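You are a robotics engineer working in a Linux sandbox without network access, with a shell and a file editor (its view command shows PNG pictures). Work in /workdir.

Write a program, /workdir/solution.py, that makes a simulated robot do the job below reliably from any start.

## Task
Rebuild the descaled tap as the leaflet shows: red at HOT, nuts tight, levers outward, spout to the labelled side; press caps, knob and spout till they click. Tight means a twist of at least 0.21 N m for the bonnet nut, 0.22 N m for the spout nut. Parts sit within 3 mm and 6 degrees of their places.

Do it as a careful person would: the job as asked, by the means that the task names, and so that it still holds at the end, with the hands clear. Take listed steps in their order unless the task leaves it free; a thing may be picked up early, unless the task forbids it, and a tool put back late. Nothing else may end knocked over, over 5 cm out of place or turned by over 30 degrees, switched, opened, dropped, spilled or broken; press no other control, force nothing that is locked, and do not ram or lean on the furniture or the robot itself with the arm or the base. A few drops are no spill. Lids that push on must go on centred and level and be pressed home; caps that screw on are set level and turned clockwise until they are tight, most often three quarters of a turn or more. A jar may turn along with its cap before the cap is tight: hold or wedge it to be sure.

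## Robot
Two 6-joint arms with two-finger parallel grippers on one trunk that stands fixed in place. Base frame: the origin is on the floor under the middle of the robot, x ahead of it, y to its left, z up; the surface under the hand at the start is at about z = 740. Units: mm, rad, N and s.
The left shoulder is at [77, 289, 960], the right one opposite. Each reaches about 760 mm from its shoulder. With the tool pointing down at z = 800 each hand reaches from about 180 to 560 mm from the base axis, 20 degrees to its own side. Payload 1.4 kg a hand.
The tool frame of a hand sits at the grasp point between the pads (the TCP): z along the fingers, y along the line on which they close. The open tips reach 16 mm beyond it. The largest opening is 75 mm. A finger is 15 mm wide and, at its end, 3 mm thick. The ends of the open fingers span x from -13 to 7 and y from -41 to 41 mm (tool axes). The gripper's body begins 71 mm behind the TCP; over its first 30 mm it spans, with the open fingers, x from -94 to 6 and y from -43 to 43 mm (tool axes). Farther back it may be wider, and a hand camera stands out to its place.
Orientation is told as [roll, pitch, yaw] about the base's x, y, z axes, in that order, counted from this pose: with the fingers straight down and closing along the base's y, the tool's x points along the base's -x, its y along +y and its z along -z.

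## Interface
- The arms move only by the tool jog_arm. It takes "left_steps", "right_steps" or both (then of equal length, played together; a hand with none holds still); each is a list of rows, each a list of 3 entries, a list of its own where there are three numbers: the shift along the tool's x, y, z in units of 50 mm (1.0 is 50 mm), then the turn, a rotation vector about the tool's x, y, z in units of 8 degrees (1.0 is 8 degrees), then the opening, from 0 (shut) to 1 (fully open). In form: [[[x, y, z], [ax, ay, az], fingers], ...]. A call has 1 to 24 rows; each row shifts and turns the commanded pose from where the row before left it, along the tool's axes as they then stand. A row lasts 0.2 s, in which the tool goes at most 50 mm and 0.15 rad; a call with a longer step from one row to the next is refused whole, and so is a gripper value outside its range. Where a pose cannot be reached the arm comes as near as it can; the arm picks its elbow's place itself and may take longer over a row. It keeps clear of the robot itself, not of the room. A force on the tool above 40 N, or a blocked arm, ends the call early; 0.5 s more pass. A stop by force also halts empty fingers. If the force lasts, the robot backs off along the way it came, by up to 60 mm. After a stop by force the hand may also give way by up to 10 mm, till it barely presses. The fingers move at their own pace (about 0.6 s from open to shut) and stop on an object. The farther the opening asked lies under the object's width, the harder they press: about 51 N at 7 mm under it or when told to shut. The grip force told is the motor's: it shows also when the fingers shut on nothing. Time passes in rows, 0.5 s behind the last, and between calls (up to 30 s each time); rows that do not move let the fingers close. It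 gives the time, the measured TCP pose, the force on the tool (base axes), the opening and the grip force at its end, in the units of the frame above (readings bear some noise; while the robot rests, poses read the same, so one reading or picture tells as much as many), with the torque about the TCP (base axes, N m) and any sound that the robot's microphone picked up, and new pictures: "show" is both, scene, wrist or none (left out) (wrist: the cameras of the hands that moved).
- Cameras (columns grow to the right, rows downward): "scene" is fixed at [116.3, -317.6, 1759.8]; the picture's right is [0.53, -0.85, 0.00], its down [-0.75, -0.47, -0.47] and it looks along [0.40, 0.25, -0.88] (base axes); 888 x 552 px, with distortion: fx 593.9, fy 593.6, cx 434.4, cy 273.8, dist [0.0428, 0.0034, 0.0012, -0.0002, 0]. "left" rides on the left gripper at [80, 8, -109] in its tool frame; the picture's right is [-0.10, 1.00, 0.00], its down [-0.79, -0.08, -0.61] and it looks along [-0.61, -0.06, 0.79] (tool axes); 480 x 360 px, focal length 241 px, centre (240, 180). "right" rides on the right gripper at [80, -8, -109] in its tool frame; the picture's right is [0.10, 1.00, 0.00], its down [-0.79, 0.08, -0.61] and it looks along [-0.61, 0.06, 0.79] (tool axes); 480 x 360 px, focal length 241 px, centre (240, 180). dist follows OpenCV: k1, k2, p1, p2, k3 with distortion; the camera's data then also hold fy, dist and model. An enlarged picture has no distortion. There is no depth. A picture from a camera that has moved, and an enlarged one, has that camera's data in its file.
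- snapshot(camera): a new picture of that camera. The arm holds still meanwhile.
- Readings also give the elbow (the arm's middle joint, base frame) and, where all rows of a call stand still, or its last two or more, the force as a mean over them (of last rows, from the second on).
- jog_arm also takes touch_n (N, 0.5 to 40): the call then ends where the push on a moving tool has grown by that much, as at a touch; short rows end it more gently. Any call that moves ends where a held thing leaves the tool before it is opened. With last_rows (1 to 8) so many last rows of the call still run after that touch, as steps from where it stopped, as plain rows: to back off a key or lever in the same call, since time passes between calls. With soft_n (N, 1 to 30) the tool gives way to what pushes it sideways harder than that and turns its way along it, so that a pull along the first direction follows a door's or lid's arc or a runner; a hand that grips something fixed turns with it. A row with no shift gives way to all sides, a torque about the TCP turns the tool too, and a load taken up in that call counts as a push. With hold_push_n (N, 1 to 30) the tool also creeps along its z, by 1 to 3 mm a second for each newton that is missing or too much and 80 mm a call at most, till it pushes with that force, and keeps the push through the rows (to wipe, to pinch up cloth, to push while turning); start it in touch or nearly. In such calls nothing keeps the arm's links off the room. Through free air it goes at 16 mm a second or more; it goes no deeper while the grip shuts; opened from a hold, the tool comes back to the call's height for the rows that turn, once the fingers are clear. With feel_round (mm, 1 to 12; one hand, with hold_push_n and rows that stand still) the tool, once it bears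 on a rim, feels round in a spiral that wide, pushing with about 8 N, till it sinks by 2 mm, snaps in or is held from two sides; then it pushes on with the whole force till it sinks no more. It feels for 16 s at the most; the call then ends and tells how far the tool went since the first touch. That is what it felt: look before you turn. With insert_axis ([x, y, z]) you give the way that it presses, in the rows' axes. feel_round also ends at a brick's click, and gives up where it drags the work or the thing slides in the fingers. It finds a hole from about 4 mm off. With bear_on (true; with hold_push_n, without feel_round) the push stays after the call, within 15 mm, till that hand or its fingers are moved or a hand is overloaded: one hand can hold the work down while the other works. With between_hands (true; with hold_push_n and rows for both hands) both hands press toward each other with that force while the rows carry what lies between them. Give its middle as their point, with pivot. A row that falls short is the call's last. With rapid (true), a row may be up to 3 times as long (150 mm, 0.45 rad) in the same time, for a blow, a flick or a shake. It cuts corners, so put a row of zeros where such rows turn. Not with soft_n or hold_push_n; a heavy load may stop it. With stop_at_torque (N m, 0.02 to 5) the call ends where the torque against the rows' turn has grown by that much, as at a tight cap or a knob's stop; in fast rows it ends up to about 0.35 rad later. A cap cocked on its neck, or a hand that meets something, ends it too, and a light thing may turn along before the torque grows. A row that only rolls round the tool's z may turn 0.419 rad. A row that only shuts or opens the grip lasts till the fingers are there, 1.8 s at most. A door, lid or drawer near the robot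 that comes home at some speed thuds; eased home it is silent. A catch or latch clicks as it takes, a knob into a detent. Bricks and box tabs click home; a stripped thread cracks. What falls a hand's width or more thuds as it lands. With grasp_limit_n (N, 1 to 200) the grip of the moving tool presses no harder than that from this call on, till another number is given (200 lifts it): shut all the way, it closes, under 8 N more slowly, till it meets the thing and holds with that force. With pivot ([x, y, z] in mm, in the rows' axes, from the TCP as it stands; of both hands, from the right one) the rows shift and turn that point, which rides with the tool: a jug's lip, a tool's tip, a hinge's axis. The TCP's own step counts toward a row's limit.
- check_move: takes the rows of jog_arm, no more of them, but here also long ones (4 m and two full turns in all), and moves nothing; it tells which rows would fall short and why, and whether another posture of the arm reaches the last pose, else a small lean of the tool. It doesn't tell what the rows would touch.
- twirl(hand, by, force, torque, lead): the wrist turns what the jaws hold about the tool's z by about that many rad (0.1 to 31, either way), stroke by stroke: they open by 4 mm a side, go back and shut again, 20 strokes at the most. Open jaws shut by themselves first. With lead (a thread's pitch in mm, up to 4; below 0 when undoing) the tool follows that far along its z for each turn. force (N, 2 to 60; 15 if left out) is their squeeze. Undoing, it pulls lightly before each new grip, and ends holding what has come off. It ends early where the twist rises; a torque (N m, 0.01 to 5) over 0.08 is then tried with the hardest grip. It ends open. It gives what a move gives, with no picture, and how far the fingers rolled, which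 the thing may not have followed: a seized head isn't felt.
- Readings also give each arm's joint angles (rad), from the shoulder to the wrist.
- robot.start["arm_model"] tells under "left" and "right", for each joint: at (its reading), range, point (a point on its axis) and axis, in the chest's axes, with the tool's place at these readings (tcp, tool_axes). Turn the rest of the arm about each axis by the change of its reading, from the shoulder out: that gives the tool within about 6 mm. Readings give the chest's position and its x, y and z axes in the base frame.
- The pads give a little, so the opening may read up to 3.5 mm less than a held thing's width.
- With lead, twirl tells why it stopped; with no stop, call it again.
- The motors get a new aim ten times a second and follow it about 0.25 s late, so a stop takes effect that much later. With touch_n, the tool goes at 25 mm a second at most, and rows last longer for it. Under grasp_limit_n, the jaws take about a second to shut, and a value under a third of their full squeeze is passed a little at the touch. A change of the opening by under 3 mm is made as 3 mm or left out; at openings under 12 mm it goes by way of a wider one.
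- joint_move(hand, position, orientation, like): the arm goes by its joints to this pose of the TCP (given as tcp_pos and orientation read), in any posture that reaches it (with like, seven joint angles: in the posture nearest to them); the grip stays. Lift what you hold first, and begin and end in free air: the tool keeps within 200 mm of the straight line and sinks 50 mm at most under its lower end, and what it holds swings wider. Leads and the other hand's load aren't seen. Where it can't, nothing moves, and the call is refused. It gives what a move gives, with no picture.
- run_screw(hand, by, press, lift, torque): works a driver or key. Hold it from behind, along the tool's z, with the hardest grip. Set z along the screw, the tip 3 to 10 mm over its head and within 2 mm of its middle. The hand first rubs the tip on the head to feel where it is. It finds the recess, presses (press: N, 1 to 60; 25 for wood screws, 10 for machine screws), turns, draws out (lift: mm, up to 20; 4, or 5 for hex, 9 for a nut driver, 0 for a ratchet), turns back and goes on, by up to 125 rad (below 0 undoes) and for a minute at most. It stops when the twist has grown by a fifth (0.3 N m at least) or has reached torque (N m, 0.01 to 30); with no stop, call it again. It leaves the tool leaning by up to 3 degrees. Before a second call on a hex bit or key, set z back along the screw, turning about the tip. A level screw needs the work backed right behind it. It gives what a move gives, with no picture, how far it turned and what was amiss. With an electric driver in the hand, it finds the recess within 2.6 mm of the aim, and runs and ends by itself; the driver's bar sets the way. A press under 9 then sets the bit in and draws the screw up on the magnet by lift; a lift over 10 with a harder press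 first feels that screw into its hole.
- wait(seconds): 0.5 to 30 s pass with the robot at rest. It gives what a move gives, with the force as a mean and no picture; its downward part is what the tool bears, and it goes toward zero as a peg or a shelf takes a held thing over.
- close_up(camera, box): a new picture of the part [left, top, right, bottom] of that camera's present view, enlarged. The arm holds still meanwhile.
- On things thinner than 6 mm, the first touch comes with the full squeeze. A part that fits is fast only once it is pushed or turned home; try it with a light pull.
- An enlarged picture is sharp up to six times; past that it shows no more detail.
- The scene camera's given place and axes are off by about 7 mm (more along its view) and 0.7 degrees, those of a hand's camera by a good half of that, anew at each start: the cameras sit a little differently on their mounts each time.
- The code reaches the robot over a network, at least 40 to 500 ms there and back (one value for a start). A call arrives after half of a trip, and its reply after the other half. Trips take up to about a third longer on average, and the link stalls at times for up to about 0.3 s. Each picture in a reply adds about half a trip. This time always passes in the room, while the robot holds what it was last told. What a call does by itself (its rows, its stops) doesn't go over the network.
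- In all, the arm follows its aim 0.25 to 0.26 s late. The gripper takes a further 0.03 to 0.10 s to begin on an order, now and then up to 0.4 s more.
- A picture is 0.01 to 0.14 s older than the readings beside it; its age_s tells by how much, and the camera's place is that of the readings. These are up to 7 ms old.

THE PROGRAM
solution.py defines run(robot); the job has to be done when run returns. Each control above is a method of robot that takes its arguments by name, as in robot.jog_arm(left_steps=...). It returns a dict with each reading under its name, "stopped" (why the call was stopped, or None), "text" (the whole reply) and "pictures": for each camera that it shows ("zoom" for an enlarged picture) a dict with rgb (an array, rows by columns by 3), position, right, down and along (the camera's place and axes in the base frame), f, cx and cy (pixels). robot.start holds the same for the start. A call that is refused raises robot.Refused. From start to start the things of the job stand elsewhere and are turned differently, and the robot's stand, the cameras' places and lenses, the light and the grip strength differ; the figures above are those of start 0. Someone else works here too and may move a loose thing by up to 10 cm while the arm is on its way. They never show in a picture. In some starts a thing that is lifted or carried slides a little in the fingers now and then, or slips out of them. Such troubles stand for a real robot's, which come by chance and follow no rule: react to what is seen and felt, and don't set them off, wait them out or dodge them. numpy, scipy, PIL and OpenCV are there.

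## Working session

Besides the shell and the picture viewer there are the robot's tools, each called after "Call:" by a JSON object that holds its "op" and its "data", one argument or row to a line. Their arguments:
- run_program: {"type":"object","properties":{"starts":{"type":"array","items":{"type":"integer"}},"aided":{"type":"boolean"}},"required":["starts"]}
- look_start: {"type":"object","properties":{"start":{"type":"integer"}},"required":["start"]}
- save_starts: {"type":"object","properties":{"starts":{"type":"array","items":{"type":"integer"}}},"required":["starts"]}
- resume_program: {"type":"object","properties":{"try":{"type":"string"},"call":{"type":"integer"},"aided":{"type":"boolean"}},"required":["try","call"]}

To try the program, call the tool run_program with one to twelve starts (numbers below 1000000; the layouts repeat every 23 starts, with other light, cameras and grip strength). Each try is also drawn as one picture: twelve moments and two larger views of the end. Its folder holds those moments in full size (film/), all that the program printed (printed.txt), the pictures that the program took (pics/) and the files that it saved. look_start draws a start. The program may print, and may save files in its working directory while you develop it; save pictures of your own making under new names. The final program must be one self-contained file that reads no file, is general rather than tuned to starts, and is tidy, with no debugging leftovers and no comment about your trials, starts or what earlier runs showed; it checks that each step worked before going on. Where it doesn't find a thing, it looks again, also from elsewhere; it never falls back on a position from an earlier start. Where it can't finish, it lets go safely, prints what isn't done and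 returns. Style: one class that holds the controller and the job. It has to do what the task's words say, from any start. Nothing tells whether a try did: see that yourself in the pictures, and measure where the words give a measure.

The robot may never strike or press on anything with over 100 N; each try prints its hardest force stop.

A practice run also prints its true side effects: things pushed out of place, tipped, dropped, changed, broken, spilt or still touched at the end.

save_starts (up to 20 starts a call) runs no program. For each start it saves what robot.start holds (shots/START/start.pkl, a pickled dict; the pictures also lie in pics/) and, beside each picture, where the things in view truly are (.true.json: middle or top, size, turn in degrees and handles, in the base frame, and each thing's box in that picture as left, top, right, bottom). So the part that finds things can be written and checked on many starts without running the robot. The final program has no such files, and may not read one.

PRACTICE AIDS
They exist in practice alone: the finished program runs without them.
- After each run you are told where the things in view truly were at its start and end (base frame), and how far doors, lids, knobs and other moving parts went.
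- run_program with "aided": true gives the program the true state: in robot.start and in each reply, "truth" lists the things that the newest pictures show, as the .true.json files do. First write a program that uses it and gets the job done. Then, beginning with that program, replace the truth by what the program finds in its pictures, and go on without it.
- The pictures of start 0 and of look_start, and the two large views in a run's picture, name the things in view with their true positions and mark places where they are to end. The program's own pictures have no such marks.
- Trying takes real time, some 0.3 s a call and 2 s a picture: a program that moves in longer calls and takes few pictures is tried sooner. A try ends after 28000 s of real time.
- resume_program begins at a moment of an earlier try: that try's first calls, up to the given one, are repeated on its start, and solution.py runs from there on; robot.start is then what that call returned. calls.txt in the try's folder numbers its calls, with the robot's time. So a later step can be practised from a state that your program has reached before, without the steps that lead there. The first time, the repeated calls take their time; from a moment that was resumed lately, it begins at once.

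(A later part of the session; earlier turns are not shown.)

Call:
{"op": "run_program", "data": {
  "starts": [46,47,48,49,50,51,52,53,54,55,56,57],
  "aided": true
}}

```text
start 46: the program ran to its end; ended at 408 s after 144 calls; force stops 0; side effects: tap seal is still touched; tap seal does not stay where it was left; picture: runs/055_start46/film.png
truly, at the start (base frame, mm): trim ring middle [369.0, -192.0, 744.0], turned -80.0 degrees; trim ring middle [371.0, -320.0, 744.0], turned -101.0 degrees; trim ring middle [384.0, -412.0, 744.0], turned -81.0 degrees; seat washer middle [444.0, 128.0, 745.0], turned -129.0 degrees; red cartridge middle [585.0, 220.0, 791.0], turned -90.0 degrees; valve bell middle [466.0, -293.0, 761.0], turned -101.0 degrees; tap lever middle [586.0, -317.0, 746.0], turned -84.0 degrees; seat washer middle [404.0, 152.0, 745.0], turned -96.0 degrees; blue cartridge middle [585.0, 275.0, 791.0], turned -90.0 degrees; valve bell middle [478.0, -440.0, 761.0], turned -72.0 degrees; tap lever middle [613.0, -439.0, 746.0], turned -103.0 degrees; spout seal middle [362.0, 84.0, 745.0], turned -57.0 degrees; lift rod middle [585.0, 165.0, 785.0], turned -90.0 degrees; bonnet nut middle [483.0, 173.0, 747.0], turned -93.0 degrees; red index cap middle [537.0, -397.0, 746.0], turned -108.0 degrees; bonnet nut middle [518.0, 233.0, 747.0], turned -111.0 degrees
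truly, at the end (base frame, mm): trim ring middle [369.0, -192.0, 744.0], turned -80.0 degrees; trim ring middle [371.0, -320.0, 744.0], turned -101.0 degrees; trim ring middle [384.0, -412.0, 744.0], turned -81.0 degrees; seat washer middle [444.0, 128.0, 745.0], turned -129.0 degrees; red cartridge middle [585.0, 220.0, 791.0], turned -90.0 degrees; valve bell middle [466.0, -293.0, 761.0], turned -101.0 degrees; tap lever middle [586.0, -317.0, 746.0], turned -84.0 degrees; seat washer middle [404.0, 152.0, 745.0], turned -96.0 degrees; blue cartridge middle [585.0, 275.0, 791.0], turned -90.0 degrees; valve bell middle [478.0, -440.0, 761.0], turned -72.0 degrees; tap lever middle [613.0, -439.0, 746.0], turned -103.0 degrees; spout seal middle [520.0, -100.0, 825.0], turned -78.0 degrees; lift rod middle [585.0, 165.0, 785.0], turned -90.0 degrees; bonnet nut middle [483.0, 173.0, 747.0], turned -93.0 degrees; red index cap middle [537.0, -397.0, 746.0], turned -108.0 degrees; bonnet nut middle [518.0, 233.0, 747.0], turned -111.0 degrees
Traceback (most recent call last): | File "solution.py", line 2279, in run | File "solution.py", line 2330, in main | File "solution.py", line 845, in dip | File "solution.py", line 1058, in expect | <run_path>.Setback: the arm stopped: stopped in row 1 (right hand): the held thing left th
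calls 144 sim t 407.9 real 518 cpu 76

start 47: the program ran to its end; ended at 421 s after 143 calls; force stops 0; side effects: none; picture: runs/055_start47/film.png
truly, at the start (base frame, mm): trim ring middle [373.0, -230.0, 744.0], turned -107.0 degrees; trim ring middle [363.0, -357.0, 744.0], turned -91.0 degrees; trim ring middle [411.0, -479.0, 744.0], turned -71.0 degrees; seat washer middle [353.0, 28.0, 745.0], turned -93.0 degrees; red cartridge middle [585.0, 220.0, 791.0], turned -90.0 degrees; valve bell middle [587.0, -268.0, 761.0], turned -83.0 degrees; tap lever middle [673.0, -278.0, 746.0], turned -60.0 degrees; seat washer middle [402.0, 138.0, 745.0], turned -100.0 degrees; blue cartridge middle [585.0, 275.0, 791.0], turned -90.0 degrees; valve bell middle [464.0, -372.0, 761.0], turned -80.0 degrees; tap lever middle [622.0, -400.0, 746.0], turned -102.0 degrees; spout seal middle [397.0, 54.0, 745.0], turned -74.0 degrees; lift rod middle [585.0, 165.0, 785.0], turned -90.0 degrees; bonnet nut middle [476.0, 181.0, 747.0], turned -130.0 degrees; red index cap middle [537.0, -374.0, 746.0], turned -54.0 degrees; bonnet nut middle [461.0, 275.0, 747.0], turned -109.0 degrees
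truly, at the end (base frame, mm): trim ring middle [373.0, -230.0, 744.0], turned -107.0 degrees; trim ring middle [363.0, -357.0, 744.0], turned -91.0 degrees; trim ring middle [411.0, -479.0, 744.0], turned -71.0 degrees; seat washer middle [353.0, 28.0, 745.0], turned -93.0 degrees; red cartridge middle [585.0, 220.0, 791.0], turned -90.0 degrees; valve bell middle [587.0, -268.0, 761.0], turned -83.0 degrees; tap lever middle [673.0, -278.0, 746.0], turned -60.0 degrees; seat washer middle [402.0, 138.0, 745.0], turned -100.0 degrees; blue cartridge middle [585.0, 275.0, 791.0], turned -90.0 degrees; valve bell middle [464.0, -372.0, 761.0], turned -80.0 degrees; tap lever middle [622.0, -400.0, 746.0], turned -102.0 degrees; spout seal middle [522.0, -104.0, 820.0], turned -99.0 degrees; lift rod middle [585.0, 165.0, 785.0], turned -90.0 degrees; bonnet nut middle [476.0, 181.0, 747.0], turned -130.0 degrees; red index cap middle [537.0, -374.0, 746.0], turned -54.0 degrees; bonnet nut middle [461.0, 275.0, 747.0], turned -109.0 degrees
C:40/0!
calls 143 sim t 419.6 real 517 cpu 77

start 48: the program ran to its end; ended at 557 s after 244 calls; force stops 0; side effects: none; picture: runs/055_start48/film.png
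truly, at the start (base frame, mm): trim ring middle [372.0, -281.0, 744.0], turned -95.0 degrees; trim ring middle [384.0, -354.0, 744.0], turned -68.0 degrees; trim ring middle [389.0, -428.0, 744.0], turned -91.0 degrees; seat washer middle [360.0, 155.0, 745.0], turned -118.0 degrees; red cartridge middle [585.0, 220.0, 791.0], turned -90.0 degrees; valve bell middle [467.0, -313.0, 761.0], turned -100.0 degrees; tap lever middle [640.0, -301.0, 746.0], turned -110.0 degrees; seat washer middle [365.0, 201.0, 745.0], turned -69.0 degrees; blue cartridge middle [585.0, 275.0, 791.0], turned -90.0 degrees; valve bell middle [474.0, -417.0, 761.0], turned -106.0 degrees; tap lever middle [586.0, -469.0, 746.0], turned -95.0 degrees; spout seal middle [362.0, -52.0, 745.0], turned -80.0 degrees; lift rod middle [585.0, 165.0, 785.0], turned -90.0 degrees; bonnet nut middle [474.0, 178.0, 747.0], turned -80.0 degrees; red index cap middle [582.0, -399.0, 746.0], turned -109.0 degrees; bonnet nut middle [459.0, 291.0, 747.0], turned -118.0 degrees
truly, at the end (base frame, mm): trim ring middle [372.0, -281.0, 744.0], turned -95.0 degrees; trim ring middle [384.0, -354.0, 744.0], turned -68.0 degrees; trim ring middle [389.0, -428.0, 744.0], turned -91.0 degrees; seat washer middle [360.0, 155.0, 745.0], turned -118.0 degrees; red cartridge middle [585.0, 220.0, 791.0], turned -90.0 degrees; valve bell middle [467.0, -313.0, 761.0], turned -100.0 degrees; tap lever middle [640.0, -301.0, 746.0], turned -110.0 degrees; seat washer middle [365.0, 201.0, 745.0], turned -69.0 degrees; blue cartridge middle [585.0, 275.0, 791.0], turned -90.0 degrees; valve bell middle [474.0, -417.0, 761.0], turned -106.0 degrees; tap lever middle [586.0, -469.0, 746.0], turned -95.0 degrees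; spout seal middle [520.0, -105.0, 820.0], turned -125.0 degrees; bonnet nut middle [474.0, 178.0, 747.0], turned -80.0 degrees; red index cap middle [582.0, -399.0, 746.0], turned -109.0 degrees; bonnet nut middle [459.0, 291.0, 747.0], turned -118.0 degrees; blue index cap middle [533.0, -345.0, 746.0], turned -70.0 degrees
C:4/3 | D:40/0 | Traceback (most recent call last): | File "solution.py", line 2279, in run | File "solution.py", line 2326, in main | File "solution.py", line 2109, in fetch | File "solution.py", line 1672, in grasp | <run_path>.Setback: it is not where it was
calls 244 sim t 557.1 real 628 cpu 89

start 49: the program ran to its end; ended at 406 s after 138 calls; force stops 0; side effects: none; picture: runs/055_start49/film.png
truly, at the start (base frame, mm): trim ring middle [399.0, -146.0, 744.0], turned -117.0 degrees; trim ring middle [378.0, -331.0, 744.0], turned -69.0 degrees; trim ring middle [364.0, -454.0, 744.0], turned -86.0 degrees; seat washer middle [378.0, 158.0, 745.0], turned -77.0 degrees; red cartridge middle [585.0, 220.0, 791.0], turned -90.0 degrees; valve bell middle [458.0, -272.0, 761.0], turned -86.0 degrees; tap lever middle [630.0, -272.0, 746.0], turned -88.0 degrees; seat washer middle [404.0, 97.0, 745.0], turned -121.0 degrees; blue cartridge middle [585.0, 275.0, 791.0], turned -90.0 degrees; valve bell middle [463.0, -377.0, 761.0], turned -128.0 degrees; tap lever middle [688.0, -366.0, 746.0], turned -109.0 degrees; spout seal middle [360.0, -12.0, 745.0], turned -68.0 degrees; lift rod middle [585.0, 165.0, 785.0], turned -90.0 degrees; bonnet nut middle [465.0, 180.0, 747.0], turned -93.0 degrees; red index cap middle [402.0, -261.0, 746.0], turned -74.0 degrees; bonnet nut middle [385.0, 242.0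, 747.0], turned -121.0 degrees
truly, at the end (base frame, mm): 
B:?/?!
calls 138 sim t 404.0 real 516 cpu 78

start 50: the program ran to its end; ended at 413 s after 172 calls; force stops 0; side effects: none; picture: runs/055_start50/film.png
truly, at the start (base frame, mm): trim ring middle [406.0, -224.0, 744.0], turned -99.0 degrees; trim ring middle [378.0, -322.0, 744.0], turned -89.0 degrees; trim ring middle [421.0, -468.0, 744.0], turned -68.0 degrees; seat washer middle [407.0, 106.0, 745.0], turned -110.0 degrees; red cartridge middle [585.0, 220.0, 791.0], turned -90.0 degrees; valve bell middle [456.0, -318.0, 761.0], turned -94.0 degrees; tap lever middle [654.0, -234.0, 746.0], turned -107.0 degrees; seat washer middle [395.0, 159.0, 745.0], turned -57.0 degrees; blue cartridge middle [585.0, 275.0, 791.0], turned -90.0 degrees; valve bell middle [466.0, -394.0, 761.0], turned -99.0 degrees; tap lever middle [647.0, -447.0, 746.0], turned -127.0 degrees; spout seal middle [421.0, 46.0, 745.0], turned -59.0 degrees; lift rod middle [585.0, 165.0, 785.0], turned -90.0 degrees; bonnet nut middle [490.0, 169.0, 747.0], turned -106.0 degrees; red index cap middle [553.0, -404.0, 746.0], turned -92.0 degrees; bonnet nut middle [437.0, 271.0, 747.0], turned -120.0 degrees
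truly, at the end (base frame, mm): trim ring middle [406.0, -224.0, 744.0], turned -99.0 degrees; trim ring middle [378.0, -322.0, 744.0], turned -89.0 degrees; trim ring middle [421.0, -468.0, 744.0], turned -68.0 degrees; seat washer middle [407.0, 106.0, 745.0], turned -110.0 degrees; valve bell middle [456.0, -318.0, 761.0], turned -94.0 degrees; tap lever middle [654.0, -234.0, 746.0], turned -107.0 degrees; seat washer middle [395.0, 159.0, 745.0], turned -57.0 degrees; valve bell middle [466.0, -394.0, 761.0], turned -99.0 degrees; tap lever middle [647.0, -447.0, 746.0], turned -127.0 degrees; spout seal middle [519.0, -94.0, 819.0], turned -85.0 degrees; bonnet nut middle [437.0, 271.0, 747.0], turned -120.0 degrees; spout nut middle [521.0, -477.0, 760.0], turned -102.0 degrees; swan neck spout middle [535.0, 110.0, 832.0], turned -90.0 degrees
C:8/3 | Traceback (most recent call last): | File "solution.py", line 2279, in run | File "solution.py", line 2326, in main | File "solution.py", line 2109, in fetch | File "solution.py", line 1672, in grasp | <run_path>.Setback: it is not where it was
calls 172 sim t 413.3 real 537 cpu 83

start 51: the program ran to its end; ended at 455 s after 175 calls; force stops 0; side effects: none; picture: runs/055_start51/film.png
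truly, at the start (base frame, mm): trim ring middle [374.0, -210.0, 744.0], turned -93.0 degrees; trim ring middle [388.0, -364.0, 744.0], turned -84.0 degrees; trim ring middle [405.0, -453.0, 744.0], turned -75.0 degrees; seat washer middle [420.0, 91.0, 745.0], turned -67.0 degrees; red cartridge middle [585.0, 220.0, 791.0], turned -90.0 degrees; valve bell middle [471.0, -296.0, 761.0], turned -105.0 degrees; tap lever middle [610.0, -320.0, 746.0], turned -115.0 degrees; seat washer middle [389.0, 213.0, 745.0], turned -73.0 degrees; blue cartridge middle [585.0, 275.0, 791.0], turned -90.0 degrees; valve bell middle [483.0, -419.0, 761.0], turned -103.0 degrees; tap lever middle [596.0, -455.0, 746.0], turned -119.0 degrees; spout seal middle [356.0, 32.0, 745.0], turned -78.0 degrees; lift rod middle [585.0, 165.0, 785.0], turned -90.0 degrees; bonnet nut middle [502.0, 175.0, 747.0], turned -80.0 degrees; red index cap middle [599.0, -241.0, 746.0], turned -62.0 degrees; bonnet nut middle [387.0, 261.0, 747.0], turned -94.0 degrees
truly, at the end (base frame, mm): trim ring middle [374.0, -210.0, 744.0], turned -93.0 degrees; trim ring middle [388.0, -364.0, 744.0], turned -84.0 degrees; trim ring middle [405.0, -453.0, 744.0], turned -75.0 degrees; seat washer middle [420.0, 91.0, 745.0], turned -67.0 degrees; red cartridge middle [585.0, 220.0, 791.0], turned -90.0 degrees; valve bell middle [471.0, -296.0, 761.0], turned -105.0 degrees; tap lever middle [610.0, -320.0, 746.0], turned -115.0 degrees; seat washer middle [389.0, 213.0, 745.0], turned -73.0 degrees; blue cartridge middle [585.0, 275.0, 791.0], turned -90.0 degrees; valve bell middle [483.0, -419.0, 761.0], turned -103.0 degrees; tap lever middle [596.0, -455.0, 746.0], turned -119.0 degrees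; spout seal middle [518.0, -96.0, 820.0], turned -123.0 degrees; lift rod middle [585.0, 165.0, 785.0], turned -90.0 degrees; bonnet nut middle [502.0, 175.0, 747.0], turned -80.0 degrees; red index cap middle [599.0, -241.0, 746.0], turned -62.0 degrees; bonnet nut middle [387.0, 261.0, 747.0], turned -94.0 degrees
C:40/0 | Traceback (most recent call last): | File "solution.py", line 2279, in run | File "solution.py", line 2326, in main | File "solution.py", line 2109, in fetch | File "solution.py", line 1672, in grasp | <run_path>.Setback: it is not where it was
calls 175 sim t 454.4 real 542 cpu 82

start 52: the program ran to its end; ended at 368 s after 144 calls; force stops 0; side effects: none; picture: runs/055_start52/film.png
truly, at the start (base frame, mm): trim ring middle [383.0, -271.0, 744.0], turned -58.0 degrees; trim ring middle [367.0, -350.0, 744.0], turned -99.0 degrees; trim ring middle [372.0, -433.0, 744.0], turned -73.0 degrees; seat washer middle [382.0, 63.0, 745.0], turned -99.0 degrees; red cartridge middle [585.0, 220.0, 791.0], turned -90.0 degrees; valve bell middle [480.0, -318.0, 761.0], turned -86.0 degrees; tap lever middle [604.0, -273.0, 746.0], turned -53.0 degrees; seat washer middle [375.0, 212.0, 745.0], turned -101.0 degrees; blue cartridge middle [585.0, 275.0, 791.0], turned -90.0 degrees; valve bell middle [455.0, -396.0, 761.0], turned -85.0 degrees; tap lever middle [684.0, -421.0, 746.0], turned -102.0 degrees; spout seal middle [419.0, 105.0, 745.0], turned -100.0 degrees; lift rod middle [585.0, 165.0, 785.0], turned -90.0 degrees; bonnet nut middle [464.0, 183.0, 747.0], turned -113.0 degrees; red index cap middle [525.0, -403.0, 746.0], turned -74.0 degrees; bonnet nut middle [437.0, 284.0, 747.0], turned -92.0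 degrees
truly, at the end (base frame, mm): 
D:?/?!
calls 144 sim t 367.5 real 492 cpu 77

start 53: the program ran to its end; ended at 470 s after 160 calls; force stops 0; side effects: none; picture: runs/055_start53/film.png
truly, at the start (base frame, mm): trim ring middle [372.0, -146.0, 744.0], turned -100.0 degrees; trim ring middle [377.0, -278.0, 744.0], turned -93.0 degrees; trim ring middle [364.0, -396.0, 744.0], turned -83.0 degrees; seat washer middle [368.0, 144.0, 745.0], turned -63.0 degrees; red cartridge middle [585.0, 220.0, 791.0], turned -90.0 degrees; valve bell middle [464.0, -280.0, 761.0], turned -93.0 degrees; tap lever middle [582.0, -303.0, 746.0], turned -96.0 degrees; seat washer middle [424.0, 119.0, 745.0], turned -66.0 degrees; blue cartridge middle [585.0, 275.0, 791.0], turned -90.0 degrees; valve bell middle [470.0, -414.0, 761.0], turned -92.0 degrees; tap lever middle [634.0, -413.0, 746.0], turned -90.0 degrees; spout seal middle [406.0, 22.0, 745.0], turned -77.0 degrees; lift rod middle [585.0, 165.0, 785.0], turned -90.0 degrees; bonnet nut middle [513.0, 203.0, 747.0], turned -105.0 degrees; red index cap middle [520.0, -352.0, 746.0], turned -78.0 degrees; bonnet nut middle [455.0, 233.0, 747.0], turned -81.0 degrees
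truly, at the end (base frame, mm): trim ring middle [372.0, -146.0, 744.0], turned -100.0 degrees; trim ring middle [377.0, -278.0, 744.0], turned -93.0 degrees; trim ring middle [364.0, -396.0, 744.0], turned -83.0 degrees; seat washer middle [368.0, 144.0, 745.0], turned -63.0 degrees; red cartridge middle [585.0, 220.0, 791.0], turned -90.0 degrees; valve bell middle [464.0, -280.0, 761.0], turned -93.0 degrees; tap lever middle [582.0, -303.0, 746.0], turned -96.0 degrees; seat washer middle [424.0, 119.0, 745.0], turned -66.0 degrees; blue cartridge middle [585.0, 275.0, 791.0], turned -90.0 degrees; valve bell middle [470.0, -414.0, 761.0], turned -92.0 degrees; tap lever middle [634.0, -413.0, 746.0], turned -90.0 degrees; spout seal middle [522.0, -104.0, 820.0], turned -101.0 degrees; lift rod middle [585.0, 165.0, 785.0], turned -90.0 degrees; bonnet nut middle [513.0, 203.0, 747.0], turned -105.0 degrees; red index cap middle [520.0, -352.0, 746.0], turned -78.0 degrees; bonnet nut middle [455.0, 233.0, 747.0], turned -81.0 degrees
D:40/0 | Traceback (most recent call last): | File "solution.py", line 2279, in run | File "solution.py", line 2326, in main | File "solution.py", line 2109, in fetch | File "solution.py", line 1672, in grasp | <run_path>.Setback: it is not where it was
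calls 160 sim t 468.9 real 548 cpu 83

start 54: the program ran to its end; ended at 366 s after 150 calls; force stops 0; side effects: tap seal is still touched; picture: runs/055_start54/film.png
truly, at the start (base frame, mm): trim ring middle [389.0, -277.0, 744.0], turned -92.0 degrees; trim ring middle [382.0, -348.0, 744.0], turned -96.0 degrees; trim ring middle [376.0, -450.0, 744.0], turned -76.0 degrees; seat washer middle [371.0, 58.0, 745.0], turned -115.0 degrees; red cartridge middle [585.0, 220.0, 791.0], turned -90.0 degrees; valve bell middle [407.0, -190.0, 761.0], turned -75.0 degrees; tap lever middle [589.0, -262.0, 746.0], turned -114.0 degrees; seat washer middle [460.0, 237.0, 745.0], turned -61.0 degrees; blue cartridge middle [585.0, 275.0, 791.0], turned -90.0 degrees; valve bell middle [463.0, -330.0, 761.0], turned -109.0 degrees; tap lever middle [646.0, -420.0, 746.0], turned -71.0 degrees; spout seal middle [416.0, 43.0, 745.0], turned -76.0 degrees; lift rod middle [585.0, 165.0, 785.0], turned -90.0 degrees; bonnet nut middle [490.0, 179.0, 747.0], turned -113.0 degrees; red index cap middle [529.0, -398.0, 746.0], turned -73.0 degrees; bonnet nut middle [383.0, 250.0, 747.0], turned -112.0 degrees
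truly, at the end (base frame, mm): trim ring middle [389.0, -277.0, 744.0], turned -92.0 degrees; trim ring middle [382.0, -348.0, 744.0], turned -96.0 degrees; trim ring middle [376.0, -450.0, 744.0], turned -76.0 degrees; red cartridge middle [585.0, 220.0, 791.0], turned -90.0 degrees; valve bell middle [407.0, -190.0, 761.0], turned -75.0 degrees; tap lever middle [589.0, -262.0, 746.0], turned -114.0 degrees; seat washer middle [460.0, 237.0, 745.0], turned -61.0 degrees; blue cartridge middle [585.0, 275.0, 791.0], turned -90.0 degrees; valve bell middle [463.0, -330.0, 761.0], turned -109.0 degrees; tap lever middle [646.0, -420.0, 746.0], turned -71.0 degrees; spout seal middle [530.0, -96.0, 831.0], turned -81.0 degrees; lift rod middle [585.0, 165.0, 785.0], turned -90.0 degrees; bonnet nut middle [490.0, 179.0, 747.0], turned -113.0 degrees; red index cap middle [529.0, -398.0, 746.0], turned -73.0 degrees; bonnet nut middle [383.0, 250.0, 747.0], turned -112.0 degrees; blue index cap middle [467.0, -265.0, 746.0], turned -76.0 degrees
Traceback (most recent call last): | File "solution.py", line 2279, in run | File "solution.py", line 2332, in main | File "solution.py", line 1780, in line_up | File "solution.py", line 1574, in sight_held | <run_path>.Setback: it cannot be seen in the hand
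calls 150 sim t 366.0 real 507 cpu 77

start 55: the program ran to its end; ended at 438 s after 199 calls; force stops 0; side effects: none; picture: runs/055_start55/film.png
truly, at the start (base frame, mm): trim ring middle [394.0, -260.0, 744.0], turned -94.0 degrees; trim ring middle [432.0, -346.0, 744.0], turned -78.0 degrees; trim ring middle [374.0, -425.0, 744.0], turned -106.0 degrees; seat washer middle [463.0, 193.0, 745.0], turned -121.0 degrees; red cartridge middle [585.0, 220.0, 791.0], turned -90.0 degrees; valve bell middle [387.0, -184.0, 761.0], turned -84.0 degrees; tap lever middle [597.0, -286.0, 746.0], turned -114.0 degrees; seat washer middle [378.0, 146.0, 745.0], turned -109.0 degrees; blue cartridge middle [585.0, 275.0, 791.0], turned -90.0 degrees; valve bell middle [483.0, -421.0, 761.0], turned -88.0 degrees; tap lever middle [631.0, -457.0, 746.0], turned -128.0 degrees; spout seal middle [429.0, -3.0, 745.0], turned -87.0 degrees; lift rod middle [585.0, 165.0, 785.0], turned -90.0 degrees; bonnet nut middle [443.0, 64.0, 747.0], turned -84.0 degrees; red index cap middle [620.0, -381.0, 746.0], turned -52.0 degrees; bonnet nut middle [415.0, 280.0, 747.0], turned -92.0 degrees
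truly, at the end (base frame, mm): trim ring middle [394.0, -260.0, 744.0], turned -94.0 degrees; trim ring middle [432.0, -346.0, 744.0], turned -78.0 degrees; trim ring middle [374.0, -425.0, 744.0], turned -106.0 degrees; seat washer middle [463.0, 193.0, 745.0], turned -121.0 degrees; red cartridge middle [585.0, 220.0, 791.0], turned -90.0 degrees; valve bell middle [387.0, -184.0, 761.0], turned -84.0 degrees; tap lever middle [597.0, -286.0, 746.0], turned -114.0 degrees; seat washer middle [378.0, 146.0, 745.0], turned -109.0 degrees; blue cartridge middle [585.0, 275.0, 791.0], turned -90.0 degrees; valve bell middle [483.0, -421.0, 761.0], turned -88.0 degrees; tap lever middle [631.0, -457.0, 746.0], turned -128.0 degrees; spout seal middle [521.0, -103.0, 820.0], turned -74.0 degrees; lift rod middle [585.0, 165.0, 785.0], turned -90.0 degrees; bonnet nut middle [443.0, 64.0, 747.0], turned -84.0 degrees; red index cap middle [620.0, -381.0, 746.0], turned -52.0 degrees; bonnet nut middle [415.0, 280.0, 747.0], turned -92.0 degrees
E:28/0 | Traceback (most recent call last): | File "solution.py", line 2279, in run | File "solution.py", line 2326, in main | File "solution.py", line 2109, in fetch | File "solution.py", line 1672, in grasp | <run_path>.Setback: it is not where it was
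calls 199 sim t 437.9 real 557 cpu 83

start 56: the program ran to its end; ended at 520 s after 202 calls; force stops 0; side effects: none; picture: runs/055_start56/film.png
truly, at the start (base frame, mm): trim ring middle [398.0, -164.0, 744.0], turned -67.0 degrees; trim ring middle [375.0, -358.0, 744.0], turned -106.0 degrees; trim ring middle [395.0, -460.0, 744.0], turned -76.0 degrees; seat washer middle [381.0, 133.0, 745.0], turned -70.0 degrees; red cartridge middle [585.0, 220.0, 791.0], turned -90.0 degrees; valve bell middle [461.0, -276.0, 761.0], turned -89.0 degrees; tap lever middle [613.0, -254.0, 746.0], turned -107.0 degrees; seat washer middle [489.0, 204.0, 745.0], turned -74.0 degrees; blue cartridge middle [585.0, 275.0, 791.0], turned -90.0 degrees; valve bell middle [479.0, -398.0, 761.0], turned -105.0 degrees; tap lever middle [584.0, -389.0, 746.0], turned -93.0 degrees; spout seal middle [421.0, 89.0, 745.0], turned -110.0 degrees; lift rod middle [585.0, 165.0, 785.0], turned -90.0 degrees; bonnet nut middle [444.0, 178.0, 747.0], turned -96.0 degrees; red index cap middle [625.0, -353.0, 746.0], turned -86.0 degrees; bonnet nut middle [449.0, 290.0, 747.0], turned -125.0 degrees
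truly, at the end (base frame, mm): trim ring middle [398.0, -164.0, 744.0], turned -67.0 degrees; trim ring middle [375.0, -358.0, 744.0], turned -106.0 degrees; trim ring middle [395.0, -460.0, 744.0], turned -76.0 degrees; seat washer middle [381.0, 133.0, 745.0], turned -70.0 degrees; red cartridge middle [585.0, 220.0, 791.0], turned -90.0 degrees; valve bell middle [461.0, -276.0, 761.0], turned -89.0 degrees; tap lever middle [613.0, -254.0, 746.0], turned -107.0 degrees; blue cartridge middle [585.0, 275.0, 791.0], turned -90.0 degrees; valve bell middle [479.0, -398.0, 761.0], turned -105.0 degrees; tap lever middle [584.0, -389.0, 746.0], turned -93.0 degrees; spout seal middle [523.0, -104.0, 820.0], turned -137.0 degrees; lift rod middle [585.0, 165.0, 785.0], turned -90.0 degrees; red index cap middle [625.0, -353.0, 746.0], turned -86.0 degrees; blue index cap middle [532.0, -339.0, 746.0], turned -111.0 degrees; spout nut middle [480.0, -484.0, 760.0], turned -83.0 degrees; swan neck spout middle [535.0, 110.0, 832.0], turned -90.0 degrees
E:40/0 | Traceback (most recent call last): | File "solution.py", line 2279, in run | File "solution.py", line 2326, in main | File "solution.py", line 2109, in fetch | File "solution.py", line 1672, in grasp | <run_path>.Setback: it is not where it was
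calls 202 sim t 519.2 real 588 cpu 85

start 57: the program ran to its end; ended at 382 s after 152 calls; force stops 0; side effects: tap seal is still touched; picture: runs/055_start57/film.png
truly, at the start (base frame, mm): trim ring middle [439.0, -279.0, 744.0], turned -92.0 degrees; trim ring middle [405.0, -359.0, 744.0], turned -84.0 degrees; trim ring middle [382.0, -438.0, 744.0], turned -98.0 degrees; seat washer middle [372.0, 21.0, 745.0], turned -84.0 degrees; red cartridge middle [585.0, 220.0, 791.0], turned -90.0 degrees; valve bell middle [407.0, -206.0, 761.0], turned -93.0 degrees; tap lever middle [631.0, -253.0, 746.0], turned -112.0 degrees; seat washer middle [350.0, 102.0, 745.0], turned -100.0 degrees; blue cartridge middle [585.0, 275.0, 791.0], turned -90.0 degrees; valve bell middle [471.0, -435.0, 761.0], turned -103.0 degrees; tap lever middle [635.0, -431.0, 746.0], turned -119.0 degrees; spout seal middle [446.0, 162.0, 745.0], turned -86.0 degrees; lift rod middle [585.0, 165.0, 785.0], turned -90.0 degrees; bonnet nut middle [497.0, 172.0, 747.0], turned -93.0 degrees; red index cap middle [477.0, -375.0, 746.0], turned -88.0 degrees; bonnet nut middle [441.0, 250.0, 747.0], turned -124.0 degrees
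truly, at the end (base frame, mm): trim ring middle [439.0, -279.0, 744.0], turned -92.0 degrees; trim ring middle [405.0, -359.0, 744.0], turned -84.0 degrees; trim ring middle [382.0, -438.0, 744.0], turned -98.0 degrees; seat washer middle [372.0, 21.0, 745.0], turned -84.0 degrees; red cartridge middle [585.0, 220.0, 791.0], turned -90.0 degrees; valve bell middle [374.0, -158.0, 761.0], turned -92.0 degrees; tap lever middle [631.0, -253.0, 746.0], turned -112.0 degrees; seat washer middle [350.0, 102.0, 745.0], turned -100.0 degrees; blue cartridge middle [585.0, 275.0, 791.0], turned -90.0 degrees; valve bell middle [471.0, -435.0, 761.0], turned -103.0 degrees; tap lever middle [635.0, -431.0, 746.0], turned -119.0 degrees; spout seal middle [522.0, -103.0, 824.0], turned -118.0 degrees; lift rod middle [585.0, 165.0, 785.0], turned -90.0 degrees; bonnet nut middle [497.0, 172.0, 747.0], turned -93.0 degrees; red index cap middle [477.0, -375.0, 746.0], turned -88.0 degrees; bonnet nut middle [441.0, 250.0, 747.0], turned -124.0 degrees
Traceback (most recent call last): | File "solution.py", line 2279, in run | File "solution.py", line 2332, in main | File "solution.py", line 1779, in line_up | File "solution.py", line 818, in settle | File "solution.py", line 801, in pulse | File "solution.py", line 1058, in expect | <run_path>.Setback: the arm stopped: stopped in row 4 (left hand): the held thing left the
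calls 152 sim t 381.8 real 515 cpu 76
```

```bash
cd /workdir && ls && wc -l src/*.py && ls runs | tail -30 && cat dev/mk.sh && cat dev/harness.py
```

```text
__pycache__
dev
exp
m.png
m1.png
m2.png
m3.png
pics
runs
shots
solution.py
src
start0
   119 src/a_head.py
   323 src/b_solids.py
    24 src/b_tap.py
    44 src/b_uparts.py
    62 src/b_vkinds.py
    46 src/c_const.py
   247 src/m_motion.py
    97 src/n_see.py
   267 src/p_plan.py
   210 src/p_survey.py
   489 src/q_handle.py
    57 src/q_screw.py
    73 src/q_swing.py
   197 src/r_job.py
     4 src/z_run.py
  2259 total
053_start0
053_start2
053_start3
053_start4
053_start6
053_start8
054_start23
054_start24
054_start25
054_start26
054_start27
054_start28
054_start29
054_start30
054_start31
054_start32
054_start33
054_start34
055_start46
055_start47
055_start48
055_start49
055_start50
055_start51
055_start52
055_start53
055_start54
055_start55
055_start56
055_start57
#!/bin/bash
# usage: mk.sh experiment.py   (no argument: final program)
cd /workdir
cat src/*.py > dev/core.py
if [ -n "$1" ]; then cat dev/core.py dev/harness.py "$@" > solution.py; else cat dev/core.py > solution.py; fi
python3 -m py_compile solution.py

import pickle, time, traceback, os
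np.set_printoptions(precision=2,suppress=True,linewidth=200)
class Spy:
    def __init__(s,robot): s.r=robot; s.start=robot.start; s.Refused=robot.Refused; s.log=[]; s.n=0; s.tag=None; s.last=robot.start
    def __getattr__(s,name):
        def f(**k):
            if s.last['t']>CAP: raise TimeoutError('cap')
            r=getattr(s.r,name)(**k); s.n+=1
            if 'left_tcp_pos' in r: s.last=r
            ex=[l for l in r.get('text','').split('\n') if l and not l.startswith(('left_','right_','chest','t:')) and 'joints allow' not in l and l!='taken' and 'stops so far' not in l and 'stopped in row' not in l and 'of its own' not in l and 'pics/' not in l and 'picture' not in l.lower()]
            if ex or r.get('stopped'): print('   [%d]'%s.n,name,r.get('stopped') or '',ex)
            s.log.append(dict(n=s.n,name=name,args=k,tag=s.tag,reply={a:b for a,b in r.items() if a!='pictures'}))
            return r
        return f
OUT={}; CAP=4800
def run(robot):
    import sys,re as _re
    spy=Spy(robot); t0=time.time(); so=sys.stdout; sys.stdout=open('trace.txt','w',buffering=1)
    try: main(spy)
    except Exception: traceback.print_exc(file=sys.stdout)
    finally:
        sys.stdout.close(); sys.stdout=so; last=None; out=[]
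        for l in open('trace.txt'):
            if l[0] not in ' #=' or l.startswith('  File'):
                l=l.strip()[:90]
                if l!=last: out.append(l)
                last=l
        print(' | '.join(out)[-600:])
        pickle.dump(dict(start={k:v for k,v in robot.start.items()},log=spy.log,out=OUT),open('log.pkl','wb')); print('calls',spy.n,'sim t',spy.last['t'],'real',round(time.time()-t0),'cpu',round(time.process_time()))
```

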